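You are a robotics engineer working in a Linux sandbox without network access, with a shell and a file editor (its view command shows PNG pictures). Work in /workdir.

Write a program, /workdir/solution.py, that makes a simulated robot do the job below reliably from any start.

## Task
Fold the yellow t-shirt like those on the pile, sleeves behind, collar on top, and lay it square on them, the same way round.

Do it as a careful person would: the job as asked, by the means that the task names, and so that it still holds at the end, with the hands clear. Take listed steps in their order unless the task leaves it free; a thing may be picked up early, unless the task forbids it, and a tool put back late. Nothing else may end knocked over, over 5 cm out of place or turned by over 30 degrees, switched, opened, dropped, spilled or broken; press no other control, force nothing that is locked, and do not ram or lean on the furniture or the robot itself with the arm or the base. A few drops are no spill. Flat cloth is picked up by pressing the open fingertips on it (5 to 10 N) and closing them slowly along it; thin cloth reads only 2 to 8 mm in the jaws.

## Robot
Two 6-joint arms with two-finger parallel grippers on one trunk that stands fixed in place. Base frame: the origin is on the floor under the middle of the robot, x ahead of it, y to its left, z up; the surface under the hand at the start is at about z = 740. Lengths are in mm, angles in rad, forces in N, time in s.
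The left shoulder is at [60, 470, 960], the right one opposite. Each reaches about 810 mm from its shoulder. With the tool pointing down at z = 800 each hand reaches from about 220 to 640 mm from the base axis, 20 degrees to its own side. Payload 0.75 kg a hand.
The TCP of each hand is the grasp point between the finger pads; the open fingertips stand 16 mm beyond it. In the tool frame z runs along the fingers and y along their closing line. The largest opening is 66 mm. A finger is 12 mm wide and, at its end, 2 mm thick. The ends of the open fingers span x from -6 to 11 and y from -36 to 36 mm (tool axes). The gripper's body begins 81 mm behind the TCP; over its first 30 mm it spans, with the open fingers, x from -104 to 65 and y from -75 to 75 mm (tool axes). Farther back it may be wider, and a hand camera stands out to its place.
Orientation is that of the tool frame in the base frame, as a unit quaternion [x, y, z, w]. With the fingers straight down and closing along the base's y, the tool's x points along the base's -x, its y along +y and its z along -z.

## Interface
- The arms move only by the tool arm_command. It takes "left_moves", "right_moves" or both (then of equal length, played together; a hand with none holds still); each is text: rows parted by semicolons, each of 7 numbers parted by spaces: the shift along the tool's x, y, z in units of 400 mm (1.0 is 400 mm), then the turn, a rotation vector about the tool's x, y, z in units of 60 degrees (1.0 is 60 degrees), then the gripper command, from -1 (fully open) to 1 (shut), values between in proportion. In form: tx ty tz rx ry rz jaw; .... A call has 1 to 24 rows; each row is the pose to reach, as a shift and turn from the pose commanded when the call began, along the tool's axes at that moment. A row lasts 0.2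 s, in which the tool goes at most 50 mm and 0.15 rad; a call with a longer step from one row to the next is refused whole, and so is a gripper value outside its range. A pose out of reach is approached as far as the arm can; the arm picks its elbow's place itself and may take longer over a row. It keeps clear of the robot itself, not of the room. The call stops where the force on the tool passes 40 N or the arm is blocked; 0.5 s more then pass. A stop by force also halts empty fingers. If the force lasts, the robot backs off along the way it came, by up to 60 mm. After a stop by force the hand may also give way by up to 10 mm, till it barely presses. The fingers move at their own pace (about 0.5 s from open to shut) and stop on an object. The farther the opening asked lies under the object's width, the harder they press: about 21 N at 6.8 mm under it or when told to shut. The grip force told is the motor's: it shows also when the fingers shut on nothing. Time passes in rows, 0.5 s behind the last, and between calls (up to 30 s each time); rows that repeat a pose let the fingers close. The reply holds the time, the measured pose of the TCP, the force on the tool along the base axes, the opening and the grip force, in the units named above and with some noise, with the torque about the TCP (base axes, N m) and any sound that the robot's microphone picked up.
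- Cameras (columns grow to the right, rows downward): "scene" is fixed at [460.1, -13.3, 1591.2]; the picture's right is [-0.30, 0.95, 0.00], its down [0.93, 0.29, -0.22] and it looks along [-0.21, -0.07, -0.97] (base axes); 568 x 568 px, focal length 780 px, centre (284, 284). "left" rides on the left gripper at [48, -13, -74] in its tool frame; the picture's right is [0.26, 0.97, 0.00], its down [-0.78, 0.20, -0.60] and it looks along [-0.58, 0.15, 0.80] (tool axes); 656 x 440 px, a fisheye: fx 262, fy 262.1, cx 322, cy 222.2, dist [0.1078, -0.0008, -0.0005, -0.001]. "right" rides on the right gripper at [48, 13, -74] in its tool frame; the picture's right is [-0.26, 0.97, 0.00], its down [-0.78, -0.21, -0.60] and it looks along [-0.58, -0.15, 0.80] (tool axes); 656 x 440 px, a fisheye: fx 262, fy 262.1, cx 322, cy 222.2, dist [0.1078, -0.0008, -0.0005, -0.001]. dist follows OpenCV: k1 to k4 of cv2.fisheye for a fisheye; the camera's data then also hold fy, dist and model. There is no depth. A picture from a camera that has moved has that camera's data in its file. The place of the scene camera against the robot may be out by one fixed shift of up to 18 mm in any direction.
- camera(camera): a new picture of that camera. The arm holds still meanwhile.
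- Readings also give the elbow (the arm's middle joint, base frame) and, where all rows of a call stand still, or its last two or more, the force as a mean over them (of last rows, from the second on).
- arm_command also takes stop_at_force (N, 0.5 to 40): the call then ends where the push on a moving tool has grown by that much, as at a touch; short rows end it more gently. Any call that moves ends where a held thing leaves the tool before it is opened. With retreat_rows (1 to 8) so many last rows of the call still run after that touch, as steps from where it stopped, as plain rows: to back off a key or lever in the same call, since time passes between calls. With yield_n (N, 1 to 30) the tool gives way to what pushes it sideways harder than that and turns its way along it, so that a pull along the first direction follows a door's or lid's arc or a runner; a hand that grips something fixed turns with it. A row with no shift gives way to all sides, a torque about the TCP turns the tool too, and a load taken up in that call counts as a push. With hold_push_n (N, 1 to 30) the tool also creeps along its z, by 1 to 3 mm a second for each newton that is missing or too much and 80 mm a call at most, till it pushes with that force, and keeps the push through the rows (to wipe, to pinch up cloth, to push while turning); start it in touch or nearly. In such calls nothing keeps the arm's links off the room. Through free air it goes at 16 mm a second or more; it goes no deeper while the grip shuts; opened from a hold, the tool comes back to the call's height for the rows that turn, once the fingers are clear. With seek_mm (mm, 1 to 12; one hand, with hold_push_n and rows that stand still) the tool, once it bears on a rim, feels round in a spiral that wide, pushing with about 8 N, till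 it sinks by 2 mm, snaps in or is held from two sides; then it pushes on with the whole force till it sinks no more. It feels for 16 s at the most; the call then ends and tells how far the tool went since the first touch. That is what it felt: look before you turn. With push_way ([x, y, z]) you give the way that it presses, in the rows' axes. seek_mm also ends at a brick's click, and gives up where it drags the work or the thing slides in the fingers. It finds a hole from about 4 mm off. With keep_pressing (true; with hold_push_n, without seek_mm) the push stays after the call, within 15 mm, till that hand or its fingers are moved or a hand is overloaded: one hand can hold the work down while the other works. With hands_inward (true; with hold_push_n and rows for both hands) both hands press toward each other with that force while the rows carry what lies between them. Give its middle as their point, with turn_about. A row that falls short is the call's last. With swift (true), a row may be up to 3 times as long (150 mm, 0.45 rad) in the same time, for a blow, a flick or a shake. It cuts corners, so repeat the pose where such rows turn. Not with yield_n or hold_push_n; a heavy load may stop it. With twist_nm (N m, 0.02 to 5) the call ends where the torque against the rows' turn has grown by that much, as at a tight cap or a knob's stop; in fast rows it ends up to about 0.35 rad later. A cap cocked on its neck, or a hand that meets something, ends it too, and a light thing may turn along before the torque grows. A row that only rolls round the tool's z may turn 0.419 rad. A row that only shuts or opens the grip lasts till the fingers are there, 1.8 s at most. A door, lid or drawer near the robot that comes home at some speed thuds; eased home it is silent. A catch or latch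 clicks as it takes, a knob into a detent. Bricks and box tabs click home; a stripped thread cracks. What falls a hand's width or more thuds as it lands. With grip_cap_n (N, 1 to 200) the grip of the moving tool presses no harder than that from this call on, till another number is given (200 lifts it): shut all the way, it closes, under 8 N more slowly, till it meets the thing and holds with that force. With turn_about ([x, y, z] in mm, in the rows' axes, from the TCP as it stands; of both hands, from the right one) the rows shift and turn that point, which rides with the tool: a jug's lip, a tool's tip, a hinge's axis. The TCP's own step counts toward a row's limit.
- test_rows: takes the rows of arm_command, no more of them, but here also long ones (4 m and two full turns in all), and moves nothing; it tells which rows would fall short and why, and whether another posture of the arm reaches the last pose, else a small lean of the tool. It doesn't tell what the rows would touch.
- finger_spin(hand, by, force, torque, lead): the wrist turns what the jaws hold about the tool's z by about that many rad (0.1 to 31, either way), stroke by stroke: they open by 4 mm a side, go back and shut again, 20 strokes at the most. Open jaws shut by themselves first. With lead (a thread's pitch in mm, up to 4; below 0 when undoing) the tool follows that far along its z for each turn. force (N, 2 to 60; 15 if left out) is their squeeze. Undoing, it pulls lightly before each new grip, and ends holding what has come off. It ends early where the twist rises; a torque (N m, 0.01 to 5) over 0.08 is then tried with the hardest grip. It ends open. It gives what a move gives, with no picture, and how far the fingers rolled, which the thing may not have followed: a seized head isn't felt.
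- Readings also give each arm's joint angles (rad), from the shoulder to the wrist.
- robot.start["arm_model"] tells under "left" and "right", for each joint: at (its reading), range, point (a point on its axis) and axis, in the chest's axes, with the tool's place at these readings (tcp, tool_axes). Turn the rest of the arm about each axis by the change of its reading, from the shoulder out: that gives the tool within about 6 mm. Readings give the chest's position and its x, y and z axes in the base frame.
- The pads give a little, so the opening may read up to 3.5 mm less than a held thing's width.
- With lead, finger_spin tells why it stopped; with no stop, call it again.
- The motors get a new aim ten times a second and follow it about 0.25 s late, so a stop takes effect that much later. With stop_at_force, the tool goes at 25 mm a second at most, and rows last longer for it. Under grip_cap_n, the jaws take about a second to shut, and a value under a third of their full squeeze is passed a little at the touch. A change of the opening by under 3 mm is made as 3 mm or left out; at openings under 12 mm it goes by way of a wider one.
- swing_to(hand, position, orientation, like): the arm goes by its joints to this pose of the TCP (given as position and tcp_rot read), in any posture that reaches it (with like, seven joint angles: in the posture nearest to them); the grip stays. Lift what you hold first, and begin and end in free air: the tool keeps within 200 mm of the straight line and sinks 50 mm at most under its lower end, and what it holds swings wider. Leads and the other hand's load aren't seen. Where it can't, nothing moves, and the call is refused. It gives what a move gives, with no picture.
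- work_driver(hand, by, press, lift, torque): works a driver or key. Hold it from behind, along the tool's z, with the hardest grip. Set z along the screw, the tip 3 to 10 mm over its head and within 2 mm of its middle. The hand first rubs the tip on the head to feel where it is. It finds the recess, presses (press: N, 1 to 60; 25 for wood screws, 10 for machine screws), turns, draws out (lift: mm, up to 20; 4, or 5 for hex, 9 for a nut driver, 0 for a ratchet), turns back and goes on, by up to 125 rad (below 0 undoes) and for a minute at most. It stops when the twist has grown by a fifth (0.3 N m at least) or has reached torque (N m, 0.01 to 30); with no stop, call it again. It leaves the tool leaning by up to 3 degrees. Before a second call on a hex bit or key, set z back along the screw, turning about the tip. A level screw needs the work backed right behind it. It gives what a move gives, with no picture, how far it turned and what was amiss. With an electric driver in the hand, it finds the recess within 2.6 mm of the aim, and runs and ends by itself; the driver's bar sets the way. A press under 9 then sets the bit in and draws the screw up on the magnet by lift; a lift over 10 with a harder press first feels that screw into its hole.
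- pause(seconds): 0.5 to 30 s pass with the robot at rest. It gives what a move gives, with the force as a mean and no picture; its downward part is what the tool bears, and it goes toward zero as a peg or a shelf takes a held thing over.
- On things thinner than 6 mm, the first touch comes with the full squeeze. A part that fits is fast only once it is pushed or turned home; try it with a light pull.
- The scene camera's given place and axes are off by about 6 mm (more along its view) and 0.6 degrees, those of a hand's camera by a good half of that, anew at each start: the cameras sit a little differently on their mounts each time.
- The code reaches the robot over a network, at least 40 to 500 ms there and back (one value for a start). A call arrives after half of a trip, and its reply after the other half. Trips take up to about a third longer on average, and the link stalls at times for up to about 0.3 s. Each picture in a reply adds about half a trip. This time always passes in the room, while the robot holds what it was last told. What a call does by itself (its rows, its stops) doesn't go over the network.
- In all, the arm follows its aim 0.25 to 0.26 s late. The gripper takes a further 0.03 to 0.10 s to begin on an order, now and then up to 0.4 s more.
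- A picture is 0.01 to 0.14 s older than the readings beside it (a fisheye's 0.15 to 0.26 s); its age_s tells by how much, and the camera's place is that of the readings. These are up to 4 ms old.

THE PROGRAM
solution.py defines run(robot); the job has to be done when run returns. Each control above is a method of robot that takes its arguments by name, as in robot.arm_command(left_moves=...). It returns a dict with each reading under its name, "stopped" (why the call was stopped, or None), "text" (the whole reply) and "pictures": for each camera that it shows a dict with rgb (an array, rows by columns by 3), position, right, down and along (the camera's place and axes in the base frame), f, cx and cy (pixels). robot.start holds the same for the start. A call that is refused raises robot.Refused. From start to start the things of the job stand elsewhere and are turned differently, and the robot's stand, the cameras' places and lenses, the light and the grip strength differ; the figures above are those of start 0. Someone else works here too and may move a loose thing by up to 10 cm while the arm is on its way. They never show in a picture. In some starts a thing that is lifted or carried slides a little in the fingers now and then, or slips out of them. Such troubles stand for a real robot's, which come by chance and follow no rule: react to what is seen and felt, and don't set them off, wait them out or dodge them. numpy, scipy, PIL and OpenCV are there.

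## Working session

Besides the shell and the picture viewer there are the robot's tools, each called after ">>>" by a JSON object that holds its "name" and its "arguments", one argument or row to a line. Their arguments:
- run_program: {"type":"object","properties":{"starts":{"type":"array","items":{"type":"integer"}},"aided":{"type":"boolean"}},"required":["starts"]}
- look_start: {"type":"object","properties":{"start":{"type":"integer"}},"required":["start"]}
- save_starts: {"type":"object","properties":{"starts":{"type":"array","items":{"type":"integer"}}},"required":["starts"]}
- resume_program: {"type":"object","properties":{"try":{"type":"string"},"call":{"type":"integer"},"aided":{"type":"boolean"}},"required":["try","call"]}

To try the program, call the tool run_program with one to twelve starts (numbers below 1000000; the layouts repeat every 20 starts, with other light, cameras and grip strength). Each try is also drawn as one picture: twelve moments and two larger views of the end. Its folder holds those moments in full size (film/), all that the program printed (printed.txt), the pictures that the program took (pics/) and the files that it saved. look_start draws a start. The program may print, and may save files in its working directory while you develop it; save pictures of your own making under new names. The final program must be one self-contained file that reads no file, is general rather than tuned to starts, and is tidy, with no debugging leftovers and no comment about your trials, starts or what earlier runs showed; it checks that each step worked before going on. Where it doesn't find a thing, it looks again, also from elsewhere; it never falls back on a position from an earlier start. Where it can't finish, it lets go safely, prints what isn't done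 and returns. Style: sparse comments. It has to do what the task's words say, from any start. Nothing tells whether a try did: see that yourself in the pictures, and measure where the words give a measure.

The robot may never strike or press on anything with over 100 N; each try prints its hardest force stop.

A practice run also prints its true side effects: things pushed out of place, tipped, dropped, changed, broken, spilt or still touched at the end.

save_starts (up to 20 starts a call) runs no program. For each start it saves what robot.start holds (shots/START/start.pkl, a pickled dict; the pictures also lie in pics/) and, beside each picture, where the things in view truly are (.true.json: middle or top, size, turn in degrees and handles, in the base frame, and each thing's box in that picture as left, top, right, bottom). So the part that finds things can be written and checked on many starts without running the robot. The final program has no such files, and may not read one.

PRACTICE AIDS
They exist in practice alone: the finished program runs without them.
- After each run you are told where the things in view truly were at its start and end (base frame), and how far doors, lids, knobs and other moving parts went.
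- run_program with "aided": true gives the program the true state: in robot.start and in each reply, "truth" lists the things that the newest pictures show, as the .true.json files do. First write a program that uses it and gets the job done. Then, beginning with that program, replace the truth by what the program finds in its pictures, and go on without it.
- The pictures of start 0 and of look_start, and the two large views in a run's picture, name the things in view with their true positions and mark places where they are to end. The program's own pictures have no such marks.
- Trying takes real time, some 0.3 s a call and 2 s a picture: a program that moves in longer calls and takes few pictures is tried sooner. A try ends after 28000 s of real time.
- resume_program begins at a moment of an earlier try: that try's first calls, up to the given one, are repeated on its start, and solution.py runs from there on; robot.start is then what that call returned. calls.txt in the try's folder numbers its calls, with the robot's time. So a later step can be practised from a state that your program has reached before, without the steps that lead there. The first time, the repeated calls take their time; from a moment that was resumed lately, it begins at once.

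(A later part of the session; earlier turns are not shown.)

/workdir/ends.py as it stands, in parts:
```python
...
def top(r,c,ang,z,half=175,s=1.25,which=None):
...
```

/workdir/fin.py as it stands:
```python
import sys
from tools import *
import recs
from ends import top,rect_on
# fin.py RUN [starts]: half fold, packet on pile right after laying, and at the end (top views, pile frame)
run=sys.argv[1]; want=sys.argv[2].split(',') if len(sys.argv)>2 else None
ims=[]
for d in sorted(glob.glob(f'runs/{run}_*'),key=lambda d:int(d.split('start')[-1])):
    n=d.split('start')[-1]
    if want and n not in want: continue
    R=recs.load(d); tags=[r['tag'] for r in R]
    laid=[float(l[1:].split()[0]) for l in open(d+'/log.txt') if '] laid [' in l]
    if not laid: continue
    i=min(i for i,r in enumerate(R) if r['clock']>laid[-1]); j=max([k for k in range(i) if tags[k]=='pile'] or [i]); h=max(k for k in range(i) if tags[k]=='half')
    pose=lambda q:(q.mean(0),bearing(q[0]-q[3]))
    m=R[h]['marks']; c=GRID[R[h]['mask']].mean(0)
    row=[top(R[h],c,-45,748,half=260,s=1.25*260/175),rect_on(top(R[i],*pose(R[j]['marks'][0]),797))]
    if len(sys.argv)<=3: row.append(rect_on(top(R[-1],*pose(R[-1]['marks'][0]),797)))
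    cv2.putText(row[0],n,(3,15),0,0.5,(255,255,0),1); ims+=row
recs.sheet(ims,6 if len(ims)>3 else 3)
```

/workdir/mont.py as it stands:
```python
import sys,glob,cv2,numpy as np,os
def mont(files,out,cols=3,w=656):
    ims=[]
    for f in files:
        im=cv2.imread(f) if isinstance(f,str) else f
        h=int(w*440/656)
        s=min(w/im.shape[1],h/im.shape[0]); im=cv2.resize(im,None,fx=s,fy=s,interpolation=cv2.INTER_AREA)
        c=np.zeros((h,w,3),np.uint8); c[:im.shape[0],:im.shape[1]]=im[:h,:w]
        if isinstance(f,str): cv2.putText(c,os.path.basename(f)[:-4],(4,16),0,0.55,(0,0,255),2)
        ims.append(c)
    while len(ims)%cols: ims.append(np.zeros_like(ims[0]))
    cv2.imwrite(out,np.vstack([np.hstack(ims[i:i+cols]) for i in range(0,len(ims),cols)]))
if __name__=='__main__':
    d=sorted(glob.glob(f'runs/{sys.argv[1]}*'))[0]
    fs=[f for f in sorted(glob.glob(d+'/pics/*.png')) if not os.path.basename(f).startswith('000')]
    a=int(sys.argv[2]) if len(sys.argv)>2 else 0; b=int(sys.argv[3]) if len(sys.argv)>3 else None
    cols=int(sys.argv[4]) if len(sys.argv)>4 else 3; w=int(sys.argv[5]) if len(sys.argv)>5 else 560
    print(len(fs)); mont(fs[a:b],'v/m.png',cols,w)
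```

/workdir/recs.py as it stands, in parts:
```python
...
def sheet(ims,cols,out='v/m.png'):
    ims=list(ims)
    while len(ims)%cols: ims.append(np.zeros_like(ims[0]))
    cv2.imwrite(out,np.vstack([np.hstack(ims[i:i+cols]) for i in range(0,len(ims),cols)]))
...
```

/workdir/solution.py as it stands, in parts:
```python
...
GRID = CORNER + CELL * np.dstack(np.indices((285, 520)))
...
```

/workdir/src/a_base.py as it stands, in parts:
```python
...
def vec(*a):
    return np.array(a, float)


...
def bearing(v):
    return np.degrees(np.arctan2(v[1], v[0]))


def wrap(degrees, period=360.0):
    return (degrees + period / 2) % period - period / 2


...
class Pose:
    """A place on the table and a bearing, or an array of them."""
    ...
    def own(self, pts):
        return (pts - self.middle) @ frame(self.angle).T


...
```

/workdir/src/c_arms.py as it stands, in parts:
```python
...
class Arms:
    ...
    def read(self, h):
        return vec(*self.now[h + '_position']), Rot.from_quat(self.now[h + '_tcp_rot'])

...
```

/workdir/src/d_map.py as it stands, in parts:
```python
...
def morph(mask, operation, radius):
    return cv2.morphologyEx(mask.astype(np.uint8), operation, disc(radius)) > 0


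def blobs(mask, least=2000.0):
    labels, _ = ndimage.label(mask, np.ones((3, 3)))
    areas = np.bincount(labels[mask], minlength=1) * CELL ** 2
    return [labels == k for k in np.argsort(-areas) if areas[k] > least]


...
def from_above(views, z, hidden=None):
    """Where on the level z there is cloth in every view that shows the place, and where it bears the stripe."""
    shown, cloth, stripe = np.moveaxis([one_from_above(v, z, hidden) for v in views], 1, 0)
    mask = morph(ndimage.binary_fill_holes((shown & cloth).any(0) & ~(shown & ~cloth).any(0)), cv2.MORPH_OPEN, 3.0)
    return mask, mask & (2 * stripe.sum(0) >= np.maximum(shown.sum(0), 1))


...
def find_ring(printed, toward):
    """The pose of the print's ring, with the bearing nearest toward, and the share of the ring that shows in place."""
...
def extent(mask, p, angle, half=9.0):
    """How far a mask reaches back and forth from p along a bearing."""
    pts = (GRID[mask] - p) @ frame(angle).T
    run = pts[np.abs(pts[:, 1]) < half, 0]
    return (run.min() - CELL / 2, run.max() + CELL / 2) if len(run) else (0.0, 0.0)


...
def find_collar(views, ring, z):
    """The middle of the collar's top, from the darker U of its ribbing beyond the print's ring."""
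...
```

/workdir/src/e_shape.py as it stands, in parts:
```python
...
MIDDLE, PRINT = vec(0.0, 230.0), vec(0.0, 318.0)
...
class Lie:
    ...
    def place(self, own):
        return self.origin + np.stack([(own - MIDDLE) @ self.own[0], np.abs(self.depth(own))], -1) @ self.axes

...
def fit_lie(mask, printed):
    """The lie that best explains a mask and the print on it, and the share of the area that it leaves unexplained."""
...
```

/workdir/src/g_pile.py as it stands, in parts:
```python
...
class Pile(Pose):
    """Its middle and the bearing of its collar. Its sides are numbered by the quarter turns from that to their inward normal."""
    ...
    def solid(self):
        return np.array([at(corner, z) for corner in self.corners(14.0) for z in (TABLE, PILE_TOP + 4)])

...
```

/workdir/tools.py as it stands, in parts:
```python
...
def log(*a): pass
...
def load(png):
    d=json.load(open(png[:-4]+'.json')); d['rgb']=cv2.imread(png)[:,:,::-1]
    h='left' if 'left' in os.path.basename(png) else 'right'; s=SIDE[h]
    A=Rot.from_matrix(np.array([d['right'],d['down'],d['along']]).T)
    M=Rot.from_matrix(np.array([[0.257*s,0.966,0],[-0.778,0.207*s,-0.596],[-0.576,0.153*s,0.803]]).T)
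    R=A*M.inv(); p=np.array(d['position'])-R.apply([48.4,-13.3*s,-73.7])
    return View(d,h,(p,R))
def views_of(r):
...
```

```bash
cd /workdir && grep -h "pinched" runs/046_*/log.txt | sed -E 's/.*\| l [^w]*w([0-9.]+) \| r [^w]*w([0-9.]+).*/\1 \2/' | tr ' ' '\n' | awk '{printf "%.1f\n", int($1*2)/2}' | sort -n | uniq -c | tr '\n' ';'; echo; grep -v "own \|lie \|span\|plan" runs/046_start11/log.txt | cut -c1-175 | head -70; cat t10.py; cat tools.py; cat ends.py | head -30
```

```text
     56 0.0;      1 1.0;      3 1.5;      6 2.0;     15 2.5;     13 3.0;     25 3.5;     13 4.0;     11 4.5;      9 5.0;      7 5.5;     24 6.0;     21 6.5;     15 7.0;      7 7.5;      4 8.0;      2 8.5;
edges [ 193.  890.  513. -620.] [0.02 0.05] 78
pile [ 416. -284.] -3
[51.9 87s] pile [ 399. -338.] -22 fit 1.00 expected [ 402. -346.] -22 | l [ 272  298 1233] d[ 1 -2 -2] F[ 5 -6 10] w0.0 | r [ 270 -378 1230] d[ 0 -3 -5] F[ 2  0 -3] w0.0
      true pile [ 399. -347.] -22 lower [8. 5.] -3
[58.0 96s] look 1 open area 28 | l [ 272  298 1233] d[ 1 -3 -1] F[ 5 -6 10] w0.0 | r [ 269 -131 1234] d[-2  0 -1] F[-1 -2 -4] w0.0
[67.5 127s] pinched | l [377 159 744] d[ 9 -6 12] F[ 2  3 13] w6.3 | r [ 281 -442 1190] d[ 1 -3  0] F[4 1 4] w0.0
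[72.6 182s] hangs | l [ 407   -7 1318] d[  7  -7 -20] F[ 3 -1 -1] w6.1 | r [ 281 -442 1190] d[ 1 -3  0] F[4 1 4] w0.0
[77.5 250s] shaken | l [ 385  -69 1317] d[ 0  1 -1] F[-4  7 -5] w6.1 | r [ 280 -443 1190] d[ 0 -3  0] F[3 1 2] w0.0
[87.4 341s] look 2 trail area 54 | l [385 478 930] d[ 0 -2  1] F[1 0 2] w6.0 | r [ 268 -130 1232] d[-2  0 -3] F[-1 -4 -7] w0.0
[97.8 418s] pinched | l [377 172 742] d[ 7 -5 11] F[-1  2 12] w6.1 | r [ 282 -442 1189] d[ 1 -2 -1] F[5 1 4] w0.0
[102.6 470s] hangs | l [ 407   -8 1319] d[  7  -9 -19] F[  8 -12  12] w5.0 | r [ 281 -442 1188] d[ 1 -2 -2] F[3 1 2] w0.0
[107.6 560s] shaken | l [ 386  -66 1318] d[0 4 0] F[-3  7 -5] w4.8 | r [ 281 -442 1188] d[ 0 -2 -2] F[3 1 2] w0.0
[117.5 729s] look 3 trail area 48 | l [384 479 931] d[-1 -1  1] F[1 0 3] w4.6 | r [ 271 -127 1228] d[ 1  3 -7] F[ 1 -1 -4] w0.0
TROUBLE a place on the cloth is out of reach
[133.9 873s] look 4 open area 20 | l [ 272  299 1233] d[ 2 -1 -2] F[ 4 -4  9] w0.0 | r [ 270 -127 1231] d[ 0  3 -4] F[ 2  1 -2] w0.0
[141.4 929s] pinched | l [467 167 748] d[ 9 -9 19] F[ 0  0 14] w6.5 | r [ 281 -443 1190] d[ 1 -3  0] F[4 1 4] w0.0
[146.4 981s] hangs | l [ 408   -8 1319] d[  8  -9 -19] F[ 10 -14  14] w3.1 | r [ 281 -443 1189] d[ 0 -3 -1] F[3 1 2] w0.0
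[151.3 1029s] shaken | l [ 385  -67 1316] d[ 0  3 -2] F[ -6  12 -10] w3.1 | r [ 280 -443 1189] d[ 0 -3 -1] F[2 1 2] w0.0
[161.3 1113s] look 5 trail area 35 | l [385 479 931] d[ 0 -1  1] F[0 1 3] w3.1 | r [ 270 -128 1231] d[ 0  3 -4] F[3 5 4] w0.0
[170.8 1188s] pinched | l [318 344 740] d[ 8 -5  8] F[ 0  3 20] w4.2 | r [ 283 -444 1189] d[ 3 -5 -1] F[3 1 4] w0.0
[176.0 1241s] hangs | l [ 405   -3 1326] d[  5  -3 -12] F[-4  6 -9] w2.9 | r [ 283 -445 1189] d[ 2 -5 -1] F[3 2 2] w0.0
[180.9 1280s] shaken | l [ 384  -67 1316] d[-2  3 -2] F[ -6  12 -11] w2.9 | r [ 282 -445 1189] d[ 2 -5 -1] F[3 1 2] w0.0
[190.8 1360s] look 6 trail area 62 | l [387 478 931] d[ 1 -2  1] F[ 0 -1  3] w2.9 | r [ 270 -129 1233] d[ 0  1 -2] F[2 5 4] w0.0
[197.5 1413s] pinched | l [386 478 930] d[ 1 -2  0] F[-1  0  2] w2.9 | r [320  81 740] d[ 3 12 23] F[ 3  8 14] w4.2
[209.0 1507s] laid 549 room [345.0, 380.0] | l [573 382 749] d[-3 -4  2] F[-12   1   2] w2.9 | r [ 644 -133  752] d[-5  7  4] F[-8 -1  3] w3.9
[217.8 1537s] look 7 open area 127 | l [ 272  298 1233] d[ 2 -2 -1] F[ 5 -6  9] w0.0 | r [ 271 -126 1227] d[ 1  5 -8] F[ 1  2 -1] w0.0
[225.8 1562s] pinched | l [356 -94 744] d[ 9 -8 22] F[ 3 -7 13] w2.9 | r [ 282 -442 1189] d[ 2 -2 -1] F[4 2 4] w0.0
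[229.6 1599s] hangs | l [ 406  -10 1313] d[  6 -10 -25] F[-2  0 -5] w2.5 | r [ 282 -442 1189] d[ 2 -2 -1] F[4 1 3] w0.0
[234.4 1648s] shaken | l [ 386  -68 1320] d[0 2 2] F[0 1 1] w2.4 | r [ 281 -443 1189] d[ 1 -3 -1] F[4 0 3] w0.0
[244.4 1728s] look 8 trail area 58 | l [384 479 931] d[-1 -2  1] F[1 0 3] w2.2 | r [ 269 -127 1228] d[-1  4 -7] F[ 0  0 -3] w0.0
[251.1 1777s] pinched | l [384 478 930] d[-1 -2  0] F[0 0 1] w2.2 | r [332 101 744] d[ 3 11 23] F[ 4 10 15] w6.8
[264.1 1873s] laid 558 room [345.0, 380.0] | l [573 390 749] d[-2 -5  1] F[-13   1   1] w2.1 | r [ 645 -132  752] d[-4  8  5] F[-6 -3  2] w3.1
[273.1 1902s] look 9 open area 93 | l [ 272  298 1233] d[ 2 -2 -2] F[ 4 -5 10] w0.0 | r [ 271 -127 1230] d[ 1  3 -5] F[ 0 -1 -5] w0.0
[281.0 1925s] pinched | l [594 356 740] d[ 6 -9 16] F[-7  1 15] w6.1 | r [ 282 -443 1190] d[ 2 -3  0] F[5 2 2] w0.0
[285.6 1958s] hangs | l [ 408   -7 1318] d[  8  -8 -20] F[ 3 -2 -1] w2.9 | r [ 281 -443 1190] d[ 1 -3  0] F[3 1 3] w0.0
[290.6 1992s] shaken | l [ 385  -69 1321] d[0 2 3] F[ 1 -1  2] w2.9 | r [ 281 -443 1190] d[ 1 -3  0] F[2 1 1] w0.0
[300.5 2052s] look 10 trail area 79 | l [385 478 931] d[ 0 -2  2] F[0 0 3] w2.9 | r [ 270 -128 1230] d[-1  2 -4] F[ 0 -2 -6] w0.0
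[307.4 2084s] pinched | l [385 479 931] d[ 0 -1  1] F[-2 -1  0] w2.9 | r [298  59 740] d[ 6  7 19] F[-1 -2 11] w4.5
[319.0 2156s] laid 572 room [345.0, 380.0] | l [571 405 749] d[-2 -5  1] F[-13   1   3] w2.9 | r [ 645 -133  751] d[-4  8  4] F[-10  -4   3] w4.0
[327.7 2183s] look 11 open area 87 | l [ 272  298 1234] d[ 2 -3 -1] F[ 4 -6  9] w0.0 | r [ 270 -125 1228] d[ 0  5 -7] F[ 0  2 -2] w0.0
[335.9 2210s] pinched | l [402 179 741] d[ 6 -5 13] F[-4  5 10] w6.8 | r [668 -94 750] d[ 8 12 29] F[ 7  6 13] w4.6
[348.2 2285s] laid 402 room [465.0, 415.0] | l [286 312 751] d[ 4 -2  3] F[ 4 -3  1] w2.9 | r [286 -69 747] d[ 4  1 -1] F[6 7 4] w3.8
[356.4 2304s] look 12 open area 155 | l [ 271  298 1234] d[ 1 -3 -1] F[ 4 -5  9] w0.0 | r [ 270 -129 1233] d[ 0  2 -2] F[3 6 5] w0.0
[364.4 2324s] pinched | l [572  94 743] d[ 8 -7 20] F[ 14 -12  13] w6.8 | r [301 100 742] d[ 6  7 19] F[-1 -3 10] w1.9
[372.9 2385s] halved | l [481 351 746] d[ 1 -1 -4] F[11 -4  0] w2.9 | r [292 160 758] d[4 0 8] F[ 1 -1  3] w1.8
[380.3 2407s] look 13 half area 83 | l [ 272  298 1234] d[ 2 -3 -1] F[ 4 -5 10] w0.0 | r [ 270 -127 1229] d[ 0  3 -6] F[2 5 2] w0.0
    fold [374. 268.] -44 print 76 length 242 [[-153, 164], [-153, 206], [-166, 229], [-192, 240], [-190, 178], [-178, 175], [-140, 177]]
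[386.5 2418s] pile [ 399. -339.] -22 fit 1.00 expected [ 399. -338.] -22 | l [ 272  298 1234] d[ 2 -2  0] F[ 6 -6 10] w0.0 | r [ 270 -370 1231] d[ 0 -2 -3] F[ 0  0 -4] w0.0
      true pile [ 399. -347.] -22 lower [8. 5.] -3
[402.3 2438s] pile [ 441. -165.] -39 fit 0.94 expected [ 436. -151.] -39 | l [ 272  298 1234] d[ 2 -2 -1] F[ 5 -6 10] w0.0 | r [ 268 -185 1238] d[-3 -4  3] F[-4 -7 -8] w0.0
      true pile [ 445. -175.] -37 lower [0. 0.] 0
[416.7 2458s] pile [ 425. -148.] -45 fit 0.94 expected [ 420. -152.] -41 | l [ 272  299 1234] d[ 2 -1  0] F[ 4 -5  8] w0.0 | r [ 269 -181 1233] d[-1  1 -2] F[-1 -2 -7] w0.0
      true pile [ 428. -158.] -43 lower [ 7. -9.] 0
[422.3 2469s] look 17 half area 83 | l [ 272  299 1234] d[ 2 -1 -1] F[ 5 -5 10] w0.0 | r [ 269 -129 1232] d[-1  1 -2] F[-1 -3 -6] w0.0
    fold [374. 268.] -45 print 76 length 244 [[-157, 167], [-153, 207], [-166, 230], [-189, 240], [-189, 178], [-179, 176], [-139, 178]]
[432.8 2490s] pinched | l [327 185 743] d[ 7 -6 10] F[ 0  0 13] w4.0 | r [435  72 748] d[ 5  9 24] F[-8 -7 12] w6.6
[440.0 2528s] hang [[303.0, -124.0, 1146.0], [421.0, -242.0, 1146.0]] | l [ 305 -122 1143] d[ 2  2 -2] F[-4 15 -8] w3.9 | r [ 426 -240 1138] d[ 5  2 -8] F[10  6  5] w4.8
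[442.8 2543s] turn [[451.0, 25.0, 936.0], [569.0, -93.0, 936.0]] | l [452  24 917] d[  0  -1 -18] F[ 10 -13   1] w3.8 | r [568 -95 938] d[-1 -2  2] F[-15  -8  -2] w4.6
[446.0 2565s] laid [[291.0, -136.0, 805.0], [409.0, -254.0, 805.0]] | l [ 295 -135  805] d[3 1 1] F[-5 17  2] w3.9 | r [ 407 -251  800] d[-1  3 -4] F[ 9  4 -1] w4.6
[455.4 2588s] pile [ 419. -145.] -47 fit 0.95 expected [ 425. -148.] -45 | l [ 272  299 1234] d[ 1 -1  0] F[ 5 -6 10] w0.0 | r [ 266 -183 1240] d[-4 -6  5] F[ -3  -8 -10] w0.0
      true pile [ 428. -158.] -43 lower [0. 0.] 0
[474.3 2642s] pile [ 517. -315.] -43 fit 0.99 expected [ 503. -343.] -49 | l [ 272  298 1234] d[ 2 -2  0] F[ 4 -6 10] w0.0 | r [ 270 -374 1232] d[ 0 -2 -3] F[ 1  0 -2] w0.0
[488.5 2681s] pile [ 426. -242.] -18 fit 1.00 expected [ 431. -239.] -14 | l [ 273  298 1234] d[ 2 -2 -1] F[ 4 -5 11] w0.0 | r [ 269 -268 1231] d[-1  1 -4] F[ 0 -1 -5] w0.0
      true pile [ 432. -248.] -17 lower [0. 0.] 0
[503.5 2710s] pile [ 416. -278.] -13 fit 0.98 expected [ 415. -285.] -5 | l [ 272  298 1234] d[ 2 -2 -1] F[ 5 -5 10] w0.0 | r [ 269 -314 1231] d[-1  1 -4] F[ 0  0 -4] w0.0
      true pile [ 421. -285.] -8 lower [0. 0.] 0
from tools import *
import recs,re,time
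for d in sorted(glob.glob('runs/046_*'))+['runs/045_start17','runs/043_start17']:
    R=recs.load(d); H=[r for r in R if r['tag']=='half']
    if not H: continue
    r=H[-1]; vs=views_of(r); m,p=from_above(vs,748); t=[t for t in r['truth'] if t['name']=='yellow t-shirt'][0]; neck=vec(*t['neck'][:2])
    ring,share=find_ring(p&morph(r['mask'],cv2.MORPH_DILATE,40),-45)
    t0=time.time(); c,k=find_collar(vs,ring,748); t0=time.time()-t0
    F=Pose(ring.middle,bearing(c-ring.middle))
    L=[l for l in open(d+'/log.txt') if not l.startswith('     own')]; s=''
    hang=[i for i,l in enumerate(L) if '] hang [' in l]
    if hang and '046' in d:
        tips=lambda l:[vec(*map(float,x.split())) for x in re.findall(r'\| [lr] \[([^\]]*)\]',l)]
        a,b=tips([l for l in L[:hang[0]] if 'pinched' in l][-1]); P=Pose(a[:2],bearing(b-a))
        fin=[l for l in L if 'on pile' in l][0]; nk=vec(*map(float,re.search(r'neck \[([^\]]*)\]',fin).group(1).split()))
        tp=[l for l in L[hang[0]:] if 'true pile' in l][0]; n=[float(x) for x in re.findall(r'-?\d+',tp)]; T=Pose(vec(*n[:2]),n[2])
        tq=[l for l in L[:hang[0]] if 'true pile' in l][-1]; n=[float(x) for x in re.findall(r'-?\d+',tq)]; T0=Pose(vec(*n[:2]),n[2])
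        a2,b2=tips([l for l in L if '] laid [' in l][0]); Q=Pose(a2[:2],bearing(b2-a2))
        s=f'| neck from pinch line {P.own(neck).round()} after {Q.own(T.place(*nk)).round()} ring {P.own(ring.middle).round()} hands on pile {T.own(a2[:2]).round()} {T.own(b2[:2]).round()} pile moved {T0.own(T.middle).round()} {T.angle-T0.angle}'
    print(d[5:],'collar',ring.own(c).round(),'neck-collar',(F.own(neck)-F.own(c)).round(),'k %.3f'%k,s)
import json,glob,cv2,numpy as np,pickle,os,sys
np.set_printoptions(linewidth=200,suppress=True,legacy='1.25')
def log(*a): pass
for _f in sorted(glob.glob('/workdir/src/[a-y]_*.py')): exec(compile(open(_f).read(),_f,'exec'))
from mont import mont
def ortho(v,z=741,x=(100,900),y=(-800,700),s=2.0,grid=True):
    X,Y=np.meshgrid(np.arange(x[1],x[0],-s),np.arange(y[1],y[0],-s),indexing='ij')
    px=v.pixel(np.stack([X,Y,np.full_like(X,z)],-1)).astype(np.float32)
    im=cv2.remap(v.rgb,px[...,0],px[...,1],cv2.INTER_LINEAR)[:,:,::-1].copy()
    if grid:
        for a in range(int(np.ceil(x[0]/100))*100,int(x[1]),100):
            for b in range(int(np.ceil(y[0]/100))*100,int(y[1]),100):
                cv2.circle(im,(int((y[1]-b)/s),int((x[1]-a)/s)),2 if b==0 or a==400 else 1,(0,0,255),-1)
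    return im
def load(png):
    d=json.load(open(png[:-4]+'.json')); d['rgb']=cv2.imread(png)[:,:,::-1]
    h='left' if 'left' in os.path.basename(png) else 'right'; s=SIDE[h]
    A=Rot.from_matrix(np.array([d['right'],d['down'],d['along']]).T)
    M=Rot.from_matrix(np.array([[0.257*s,0.966,0],[-0.778,0.207*s,-0.596],[-0.576,0.153*s,0.803]]).T)
    R=A*M.inv(); p=np.array(d['position'])-R.apply([48.4,-13.3*s,-73.7])
    return View(d,h,(p,R))
def views_of(r):
    out=[]
    for d in r['views']:
        v=View.__new__(View); v.__dict__.update(d)
        v.cloth=yellow(v.rgb); v.clear=clear_of_fingers(v)
        red=cv2.GaussianBlur(v.rgb[...,0],(0,0),1.0)
        dark=ndimage.binary_opening((red<0.3*np.percentile(red[v.clear],85))&~v.cloth,iterations=2)
        v.shown=np.uint8(v.clear&~ndimage.binary_dilation(dark,iterations=3)); out.append(v)
    return out
import sys
from tools import *
import recs
# ends.py RUN: strip, pile before, pile with shirt (magnified top views), for each start
def top(r,c,ang,z,half=175,s=1.25,which=None):
    V=views_of(r); n=int(2*half/s)
    a,b=np.meshgrid(np.linspace(half,-half,n),np.linspace(half,-half,n),indexing='ij')
    P=c+np.dstack([a,b])@frame(ang); acc=np.zeros((n,n,3),np.float32); W=np.zeros((n,n),np.float32)
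    for v in V:
        px=np.float32(v.pixel(np.dstack([P,np.full((n,n),z)])))
        w=cv2.remap(np.float32(v.clear),px,None,cv2.INTER_LINEAR)/(1+(norm(P-v.at[:2])/200)**10)
        acc+=cv2.remap(v.rgb,px,None,cv2.INTER_CUBIC)*w[...,None]; W+=w
    im=acc/(W[...,None]+1e-12); im=np.uint8(np.clip(im*200/np.percentile(im[...,0],90),0,255))[:,:,::-1].copy()
    return im
def rect_on(im,half=175,s=1.25,col=(255,0,0)):
    cv2.rectangle(im,(int((half-107.5)/s),int((half-122)/s)),(int((half+107.5)/s),int((half+122)/s)),col,1); return im
if __name__=='__main__':
    ims=[]
    for d in sorted(glob.glob(f'runs/{sys.argv[1]}_*'),key=lambda d:int(d.split('start')[-1])):
        R=recs.load(d); tags=[r['tag'] for r in R]
        loaded=[i for i,r in enumerate(R) if r['tag']=='pile' and r.get('loaded', i>0 and 'strip' in tags[:i] and r['clock']-R[i-1]['clock']>17)]
        if not loaded: continue
        i=loaded[0]; j=max(k for k in range(i) if tags[k]=='pile') if 'pile' in tags[:i] else i
        q=R[j]['marks'][0]; c=q.mean(0); ang=bearing(q[0]-q[3])
        im=rect_on(top(R[i],c,ang,797)); cv2.putText(im,d.split('start')[-1],(3,15),0,0.5,(255,255,0),1); ims.append(im)
    recs.sheet(ims,5)
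```

```bash
cd /workdir && python t10.py 2>&1 | cut -c1-230
cat > t12.py <<'E'
# flat states: ring, collar, extents
from tools import *
import recs,tools
from multiprocessing import Pool
tools.mark=lambda *a:None
def mark(*a): pass
def one(d):
    out=[]; L=open(d+'/log.txt').read().splitlines()
    l=[x for x in L if x.startswith('pile [')][0]; n=[float(x) for x in l.replace('[',' ').replace(']',' ').split()[1:]]; pile=Pile(vec(*n[:2]),n[2])
    for i,r in enumerate(recs.load(d)):
        if r['tag']=='pile':
            q=r['marks'][0]; pile=Pile(q.mean(0),bearing(q[0]-q[3]))
        if r['tag'] in('open','flat') and r['mask'].sum()*9e-3>120:
            vs=views_of(r); m,p=from_above(vs,744,pile.solid()); m=blobs(m,5000)[0]; p&=m
            lie,mis=fit_lie(m,p); col=bearing(lie.place(vec(0,330))-lie.place(vec(0,130)))
            ring,share=find_ring(p,col)
            if ring is None or abs(wrap(col+90))>40: continue
            c,k=find_collar(vs,ring,744); ax=(ring.angle+ring.angle+wrap(bearing(c-ring.middle)-ring.angle))/2
            W=Pose(ring.place(-82,0),ax)
            out.append(f"{d[5:]}:{i} area {m.sum()*9e-3:.0f} mis {mis:.2f} share {share:.2f} k {k:.3f} col {col:.0f} ring {ring.angle:.0f} collar {ring.own(c).round()} ringoff {(ring.own(lie.place(PRINT))).round()} across {np.round(extent(m,W.middle,ax+90))} along {[np.round(extent(m,W.place(0,u),ax)).astype(int).tolist() for u in (-110,0,110)]}")
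    return out
with Pool(2) as P:
    for o in P.map(one,sorted(sum([glob.glob(f'runs/{k}_*') for k in sys.argv[1].split(',')],[]))):
        for l in o: print(l)
E
python t12.py 026,046 | cut -c1-220
```

```text
046_start1 collar [134. -13.] neck-collar [ 10. -22.] k 0.052 | neck from pinch line [204.  69.] after [209.  70.] ring [60. 92.] hands on pile [-109.  -82.] [ 55. -91.] pile moved [0. 0.] 0.0
046_start11 collar [130.  -7.] neck-collar [19.  5.] k 0.051 | neck from pinch line [211. 112.] after [219.  98.] ring [63. 93.] hands on pile [-113.  -74.] [ 48. -82.] pile moved [0. 0.] 0.0
046_start14 collar [138.  -3.] neck-collar [-1. -3.] k 0.058 | neck from pinch line [192.  82.] after [203.  62.] ring [55. 86.] hands on pile [-105.  -84.] [ 54. -91.] pile moved [ 3. -2.] 1.0
046_start15 collar [132.  -5.] neck-collar [10. -7.] k 0.056 | neck from pinch line [197.  70.] after [199.  56.] ring [57. 91.] hands on pile [-112.  -70.] [ 43. -87.] pile moved [0. 0.] 0.0
046_start16 collar [136.  14.] neck-collar [20.  2.] k 0.062 | neck from pinch line [203.  97.] after [212.  80.] ring [47. 93.] hands on pile [-108.  -77.] [ 52. -80.] pile moved [0. 0.] 0.0
046_start3 collar [138.  10.] neck-collar [ 3. -6.] k 0.050 | neck from pinch line [191.  74.] after [193.  58.] ring [52. 90.] hands on pile [-103.  -79.] [ 53. -91.] pile moved [0. 0.] 0.0
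046_start5 collar [138.  -2.] neck-collar [  8. -13.] k 0.049 | neck from pinch line [199.  75.] after [202.  65.] ring [53. 90.] hands on pile [-103.  -85.] [ 57. -86.] pile moved [-1. -1.] 0.0
046_start9 collar [130. -20.] neck-collar [ 7. 10.] k 0.046 
045_start17 collar [136.  -2.] neck-collar [ 4. -6.] k 0.050 
043_start17 collar [130.  -2.] neck-collar [  9. -10.] k 0.051 
026_start10:4 area 153 mis 0.06 share 1.00 k 0.056 col -90 ring -93 collar [131.  13.] ringoff [  5. -19.] across [-179.  152.] along [[-234, 207], [-235, 218], [-236, 205]]
026_start12:4 area 139 mis 0.07 share 1.00 k 0.034 col -124 ring -124 collar [136.  -3.] ringoff [5. 0.] across [-178.  145.] along [[-230, 206], [-210, 222], [-42, 202]]
026_start12:5 area 152 mis 0.07 share 1.00 k 0.044 col -92 ring -94 collar [136.  -2.] ringoff [  6. -13.] across [-160.  159.] along [[-237, 208], [-235, 222], [-226, 205]]
026_start13:6 area 148 mis 0.04 share 0.88 k 0.052 col -91 ring -94 collar [134.   2.] ringoff [ 2. -8.] across [-149.  162.] along [[-234, 208], [-242, 222], [-252, 203]]
026_start17:7 area 143 mis 0.06 share 1.00 k 0.043 col -86 ring -89 collar [134.  -8.] ringoff [ 3. -9.] across [-148.  161.] along [[-213, 204], [-238, 209], [-248, 202]]
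026_start18:5 area 155 mis 0.05 share 1.00 k 0.046 col -94 ring -95 collar [136.   0.] ringoff [ 3. -6.] across [-153.  167.] along [[-238, 211], [-245, 226], [-252, 210]]
026_start3:11 area 144 mis 0.12 share 1.00 k 0.040 col -93 ring -97 collar [134.  -1.] ringoff [ 11. -10.] across [-165.  155.] along [[-229, 191], [-221, 211], [-221, 209]]
026_start4:7 area 148 mis 0.05 share 0.67 k 0.041 col -93 ring -93 collar [130.  -9.] ringoff [ 2. -4.] across [-133.  170.] along [[-235, 211], [-248, 220], [-258, 207]]
026_start5:11 area 150 mis 0.04 share 0.93 k 0.033 col -92 ring -89 collar [130.  -9.] ringoff [-8. -4.] across [-137.  178.] along [[-246, 198], [-250, 203], [-252, 192]]
026_start7:5 area 144 mis 0.05 share 0.85 k 0.058 col -88 ring -90 collar [136.   5.] ringoff [ 8. -5.] across [-133.  167.] along [[-228, 210], [-236, 233], [-240, 216]]
026_start8:7 area 145 mis 0.04 share 0.67 k 0.044 col -91 ring -94 collar [127.   1.] ringoff [ 1. -6.] across [-136.  163.] along [[-237, 212], [-248, 220], [-255, 203]]
046_start1:5 area 145 mis 0.04 share 0.68 k 0.041 col -92 ring -91 collar [134.  -8.] ringoff [ 4. -9.] across [-137.  167.] along [[-228, 216], [-240, 223], [-249, 206]]
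046_start11:12 area 155 mis 0.05 share 1.00 k 0.046 col -91 ring -85 collar [130. -14.] ringoff [-3.  5.] across [-132.  186.] along [[-241, 198], [-241, 210], [-244, 201]]
046_start14:5 area 149 mis 0.05 share 0.75 k 0.042 col -91 ring -84 collar [130. -20.] ringoff [-3. -1.] across [-120.  180.] along [[-246, 204], [-246, 213], [-247, 204]]
046_start15:7 area 143 mis 0.06 share 0.65 k 0.048 col -91 ring -89 collar [136.  -4.] ringoff [-5. -1.] across [-117.  177.] along [[-241, 203], [-247, 209], [-253, 200]]
046_start16:4 area 160 mis 0.05 share 1.00 k 0.057 col -78 ring -80 collar [130.  12.] ringoff [11. -2.] across [-165.  163.] along [[-237, 210], [-227, 231], [-223, 216]]
046_start19:4 area 129 mis 0.13 share 1.00 k 0.046 col -83 ring -87 collar [136.  -0.] ringoff [15. -5.] across [-140.  166.] along [[-223, 210], [-194, 219], [-179, 202]]
046_start3:6 area 147 mis 0.06 share 0.87 k 0.034 col -88 ring -91 collar [139.   1.] ringoff [ 2. -9.] across [-135.  162.] along [[-237, 213], [-244, 224], [-249, 208]]
046_start5:4 area 124 mis 0.17 share 1.00 k 0.048 col -91 ring -85 collar [134.  -7.] ringoff [ 3. 11.] across [-138.  169.] along [[-204, 214], [-165, 227], [-126, 208]]
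046_start5:7 area 152 mis 0.06 share 1.00 k 0.053 col -93 ring -95 collar [134.  -7.] ringoff [  1. -16.] across [-166.  162.] along [[-235, 212], [-247, 222], [-256, 198]]
046_start6:11 area 150 mis 0.06 share 0.82 k 0.055 col -92 ring -94 collar [136.   4.] ringoff [ 1. -3.] across [-142.  171.] along [[-240, 207], [-240, 217], [-245, 206]]
046_start9:9 area 131 mis 0.11 share 1.00 k 0.053 col -82 ring -90 collar [132.   1.] ringoff [ 18. -11.] across [-147.  162.] along [[-182, 205], [-211, 218], [-207, 204]]
```

```bash
cd /workdir && cat > t13.py <<'E'
from tools import *
import recs
from ends import top
# t13.py name:idx ... : magnified top views of flat states
ims=[]
for a in sys.argv[1:]:
    n,i=a.split(':'); run,st=n.split('.'); r=pickle.load(open(f'runs/{run}_start{st}/rec{int(i):03d}.pkl','rb'))
    im=top(r,GRID[r['mask']].mean(0),-90,744,half=290,s=1.5); cv2.putText(im,a,(3,15),0,0.5,(255,255,0),1); ims.append(im)
recs.sheet(ims,4)
E
python t13.py 046.1:5 046.11:12 046.14:5 046.15:7 046.16:4 046.3:6 046.5:7 046.6:11
```

```text
(no output)
```

View /workdir/v/m.png

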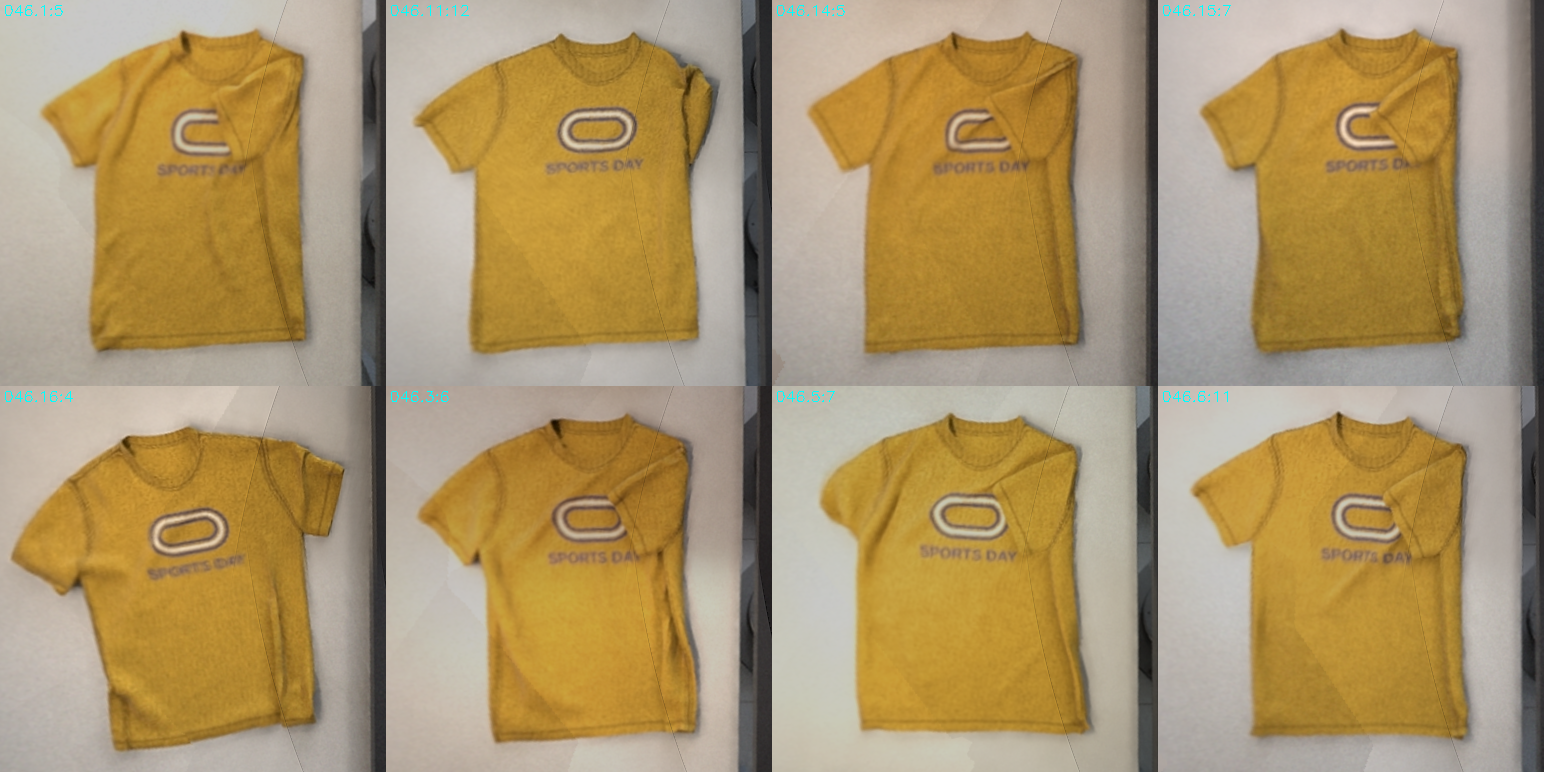

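```bash
cd /workdir && cat > t14.py <<'E'
# half states and packets
from tools import *
import recs,re
from multiprocessing import Pool
def one(d):
    R=recs.load(d); out=[]; H=[r for r in R if r['tag']=='half']
    for r in H[-1:]:
        vs=views_of(r); m,p=from_above(vs,748); m=r['mask']&m|r['mask']; ring,share=find_ring(p&morph(m,cv2.MORPH_DILATE,40),-45); c,k=find_collar(vs,ring,748)
        A=Pose(ring.middle,bearing(c-ring.middle)); E=lambda *a:np.round(extent(m,*a)).astype(int).tolist()
        out.append(f"{d[5:]} share {share:.2f} ringang {wrap(ring.angle-A.angle):.0f} along {[E(A.place(0,u),A.angle) for u in (-95,0,95)]} across {[E(A.place(s,0),A.angle+90) for s in (-55,20,100)]}")
    laid=[float(l[1:].split()[0]) for l in open(d+'/log.txt') if '] laid [' in l]
    if laid:
        i=min(i for i,r in enumerate(R) if r['clock']>laid[-1]); j=max(k for k in range(i) if R[k]['tag']=='pile'); q=R[j]['marks'][0]; P=Pose(q.mean(0),bearing(q[0]-q[3]))
        vs=views_of(R[i])
        for z in (785,795,805,815,825):
            m,p=from_above(vs,z); ring,share=find_ring(p,P.angle)
            s=''
            if ring is not None:
                c,k=find_collar(vs,ring,z); s=f'ring {P.own(ring.middle).round()} {wrap(ring.angle-P.angle):.0f} share {share:.2f} collar {P.own(c).round()} k {k:.3f}'
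            o=P.own(GRID[blobs(m)[0]]); out.append(f'      z {z} cells {p.sum()} box {o.min(0).round()} {o.max(0).round()} {s}')
        out+=[l.rstrip()[:200] for l in open(d+'/log.txt') if 'on pile' in l][:1]
    return out
with Pool(2) as P:
    for o in P.map(one,sorted(sum([glob.glob(f'runs/{k}_*') for k in sys.argv[1].split(',')],[]))):
        for l in o: print(l)
E
python t14.py 046 | cut -c1-220; python fin.py 046 1,11,14,15,16,3,5 x
```

```text
046_start1 share 1.00 ringang 6 along [[-81, 148], [-85, 154], [-83, 154]] across [[-151, 155], [-143, 207], [-137, 149]]
      z 785 cells 173 box [-146. -132.] [124. 105.] ring [-16.   6.] 0 share 0.58 collar [109. -14.] k 0.034
      z 795 cells 176 box [-147. -124.] [119. 105.] ring [-18.   2.] -2 share 0.62 collar [108. -11.] k 0.037
      z 805 cells 172 box [-148. -116.] [109. 100.] ring [-21.  -2.] -6 share 0.63 collar [103. -21.] k 0.022
      z 815 cells 150 box [-148. -108.] [97. 95.] ring [-26.  -3.] -6 share 0.67 collar [ 99. -24.] k 0.024
      z 825 cells 146 box [-148. -100.] [88. 89.] ring [-30.  -4.] -4 share 0.67 collar [ 95. -19.] k 0.021
      on pile: corners [[-116, -87], [115, -76], [97, 81], [-114, 99]] own [[65, 2], [55, 36], [30, -132], [-27, -30]] neck [104. -23.] top 831.0
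046_start11 share 1.00 ringang 3 along [[-94, 140], [-92, 151], [-85, 149]] across [[-148, 203], [-192, 240], [-148, 171]]
      z 785 cells 227 box [-125. -111.] [126. 103.] ring [-18.   2.] 31 share 0.53 collar [127.  33.] k 0.022
      z 795 cells 218 box [-125. -109.] [119. 101.] ring [-22.   1.] 21 share 0.72 collar [108.  10.] k 0.034
      z 805 cells 210 box [-125. -103.] [115.  97.] ring [-26.  -2.] 12 share 0.93 collar [105.   5.] k 0.037
      z 815 cells 207 box [-125.  -98.] [105.  91.] ring [-31.  -5.] 5 share 1.00 collar [103.   1.] k 0.041
      z 825 cells 186 box [-127.  -92.] [94. 84.] ring [-37.  -7.] 5 share 0.93 collar [97. -1.] k 0.037
      on pile: corners [[-129, -80], [96, -105], [113, 85], [-116, 76]] own [[99, -11], [67, -76], [49, 12], [-37, -28]] neck [111.  12.] top 821.0
046_start14 share 0.83 ringang 1 along [[-77, 132], [-85, 150], [-84, 142]] across [[-139, 170], [-133, 206], [-137, 181]]
      z 785 cells 162 box [-114. -119.] [129. 101.] ring [-23.  -9.] 3 share 0.78 collar [109. -23.] k 0.028
      z 795 cells 144 box [-116. -116.] [123. 103.] ring [-27. -13.] 2 share 0.72 collar [105. -27.] k 0.034
      z 805 cells 139 box [-116. -109.] [113. 105.] ring [-31. -17.] 3 share 0.67 collar [101. -28.] k 0.037
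      z 815 cells 147 box [-117. -101.] [103. 101.] ring [-34. -20.] 6 share 0.65 collar [ 96. -31.] k 0.033
      z 825 cells 158 box [-119.  -93.] [93. 96.] ring [-37. -21.] 9 share 0.63 collar [ 93. -32.] k 0.033
      on pile: corners [[-114, -98], [90, -103], [123, 78], [-100, 110]] own [[92, 6], [46, -77], [-9, -28], [-6, -44]] neck [101. -31.] top 833.0
046_start15 share 1.00 ringang 2 along [[-95, 126], [-80, 133], [-94, 133]] across [[-167, 202], [-197, 213], [-144, 166]]
      z 785 cells 207 box [-135. -106.] [115. 102.] ring [-23.   5.] -2 share 0.82 collar [103. -27.] k 0.046
      z 795 cells 194 box [-133. -100.] [105. 104.] ring [-26.   1.] -5 share 0.87 collar [100. -29.] k 0.051
      z 805 cells 173 box [-133.  -94.] [94. 98.] ring [-30.  -1.] -3 share 0.97 collar [ 96. -35.] k 0.045
      z 815 cells 227 box [-133.  -88.] [82. 92.] ring [-36.  -3.] 0 share 1.00 collar [ 91. -37.] k 0.048
      z 825 cells 225 box [-131.  -83.] [69. 87.] ring [-43.  -3.] 9 share 0.92 collar [108. -21.] k 0.026
      on pile: corners [[-140, -81], [98, -92], [109, 85], [-109, 114]] own [[100, 3], [21, -57], [-40, 35], [19, -39]] neck [ 92. -36.] top 824.0
046_start16 share 1.00 ringang -6 along [[-73, 165], [-74, 160], [-73, 155]] across [[-163, 175], [-192, 208], [-178, 209]]
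      z 785 cells 228 box [-125. -105.] [127.  99.] ring [-33.  -0.] -48 share 0.78 collar [  33. -108.] k 0.022
      z 795 cells 218 box [-124. -101.] [123.  94.] ring [-40.  -1.] -27 share 0.83 collar [102. -38.] k 0.013
      z 805 cells 214 box [-123.  -96.] [118.  88.] ring [-44.  -3.] -16 share 0.97 collar [86. -4.] k 0.042
      z 815 cells 206 box [-124.  -88.] [111.  83.] ring [-47.  -4.] -10 share 1.00 collar [84. -8.] k 0.042
      z 825 cells 208 box [-123.  -82.] [98. 79.] ring [-50.  -4.] -3 share 0.92 collar [ 80. -10.] k 0.042
      on pile: corners [[-117, -93], [77, -90], [100, 78], [-122, 82]] own [[88, -19], [92, 38], [4, 44], [-8, -57]] neck [106.  -1.] top 829.0
046_start3 share 1.00 ringang -4 along [[-72, 131], [-79, 150], [-84, 154]] across [[-137, 170], [-143, 209], [-149, 191]]
      z 785 cells 165 box [-129. -115.] [125. 102.] ring [-20.   0.] -20 share 0.85 collar [101. -36.] k 0.047
      z 795 cells 157 box [-131. -115.] [115.  96.] ring [-23.  -4.] -20 share 0.85 collar [ 98. -38.] k 0.043
      z 805 cells 173 box [-132. -111.] [105.  92.] ring [-26.  -7.] -19 share 0.87 collar [ 96. -41.] k 0.044
      z 815 cells 151 box [-132. -105.] [95. 87.] ring [-30. -11.] -18 share 0.83 collar [ 92. -43.] k 0.040
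      z 825 cells 156 box [-133.  -97.] [84. 82.] ring [-33. -13.] -17 share 0.83 collar [ 88. -47.] k 0.032
      on pile: corners [[-125, -92], [102, -77], [101, 88], [-108, 74]] own [[62, -47], [56, -38], [-36, -36], [25, -28]] neck [ 93. -36.] top 841.0
046_start5 share 1.00 ringang 1 along [[-75, 151], [-81, 162], [-80, 159]] across [[-159, 167], [-150, 189], [-166, 164]]
      z 785 cells 207 box [-128. -115.] [121. 104.] ring [-38.  -4.] 3 share 0.88 collar [100.  -3.] k 0.038
      z 795 cells 197 box [-127. -116.] [116. 102.] ring [-40.  -9.] 3 share 0.83 collar [96. -8.] k 0.040
      z 805 cells 183 box [-127. -116.] [109.  99.] ring [-43.  -9.] 9 share 0.93 collar [ 94. -12.] k 0.041
      z 815 cells 201 box [-127. -118.] [106.  93.] ring [-46.  -8.] 15 share 0.92 collar [ 92. -13.] k 0.038
      z 825 cells 193 box [-127. -119.] [102.  87.] ring [-50.  -8.] 21 share 0.80 collar [101.   0.] k 0.023
      on pile: corners [[-98, -123], [90, -108], [110, 81], [-130, 89]] own [[92, 37], [81, -45], [-7, -66], [-27, -32]] neck [ 99. -21.] top 830.0
046_start9 share 1.00 ringang 9 along [[-30, 206], [-47, 213], [-72, 184]] across [[71, 182], [-139, 255], [-141, 217]]
```

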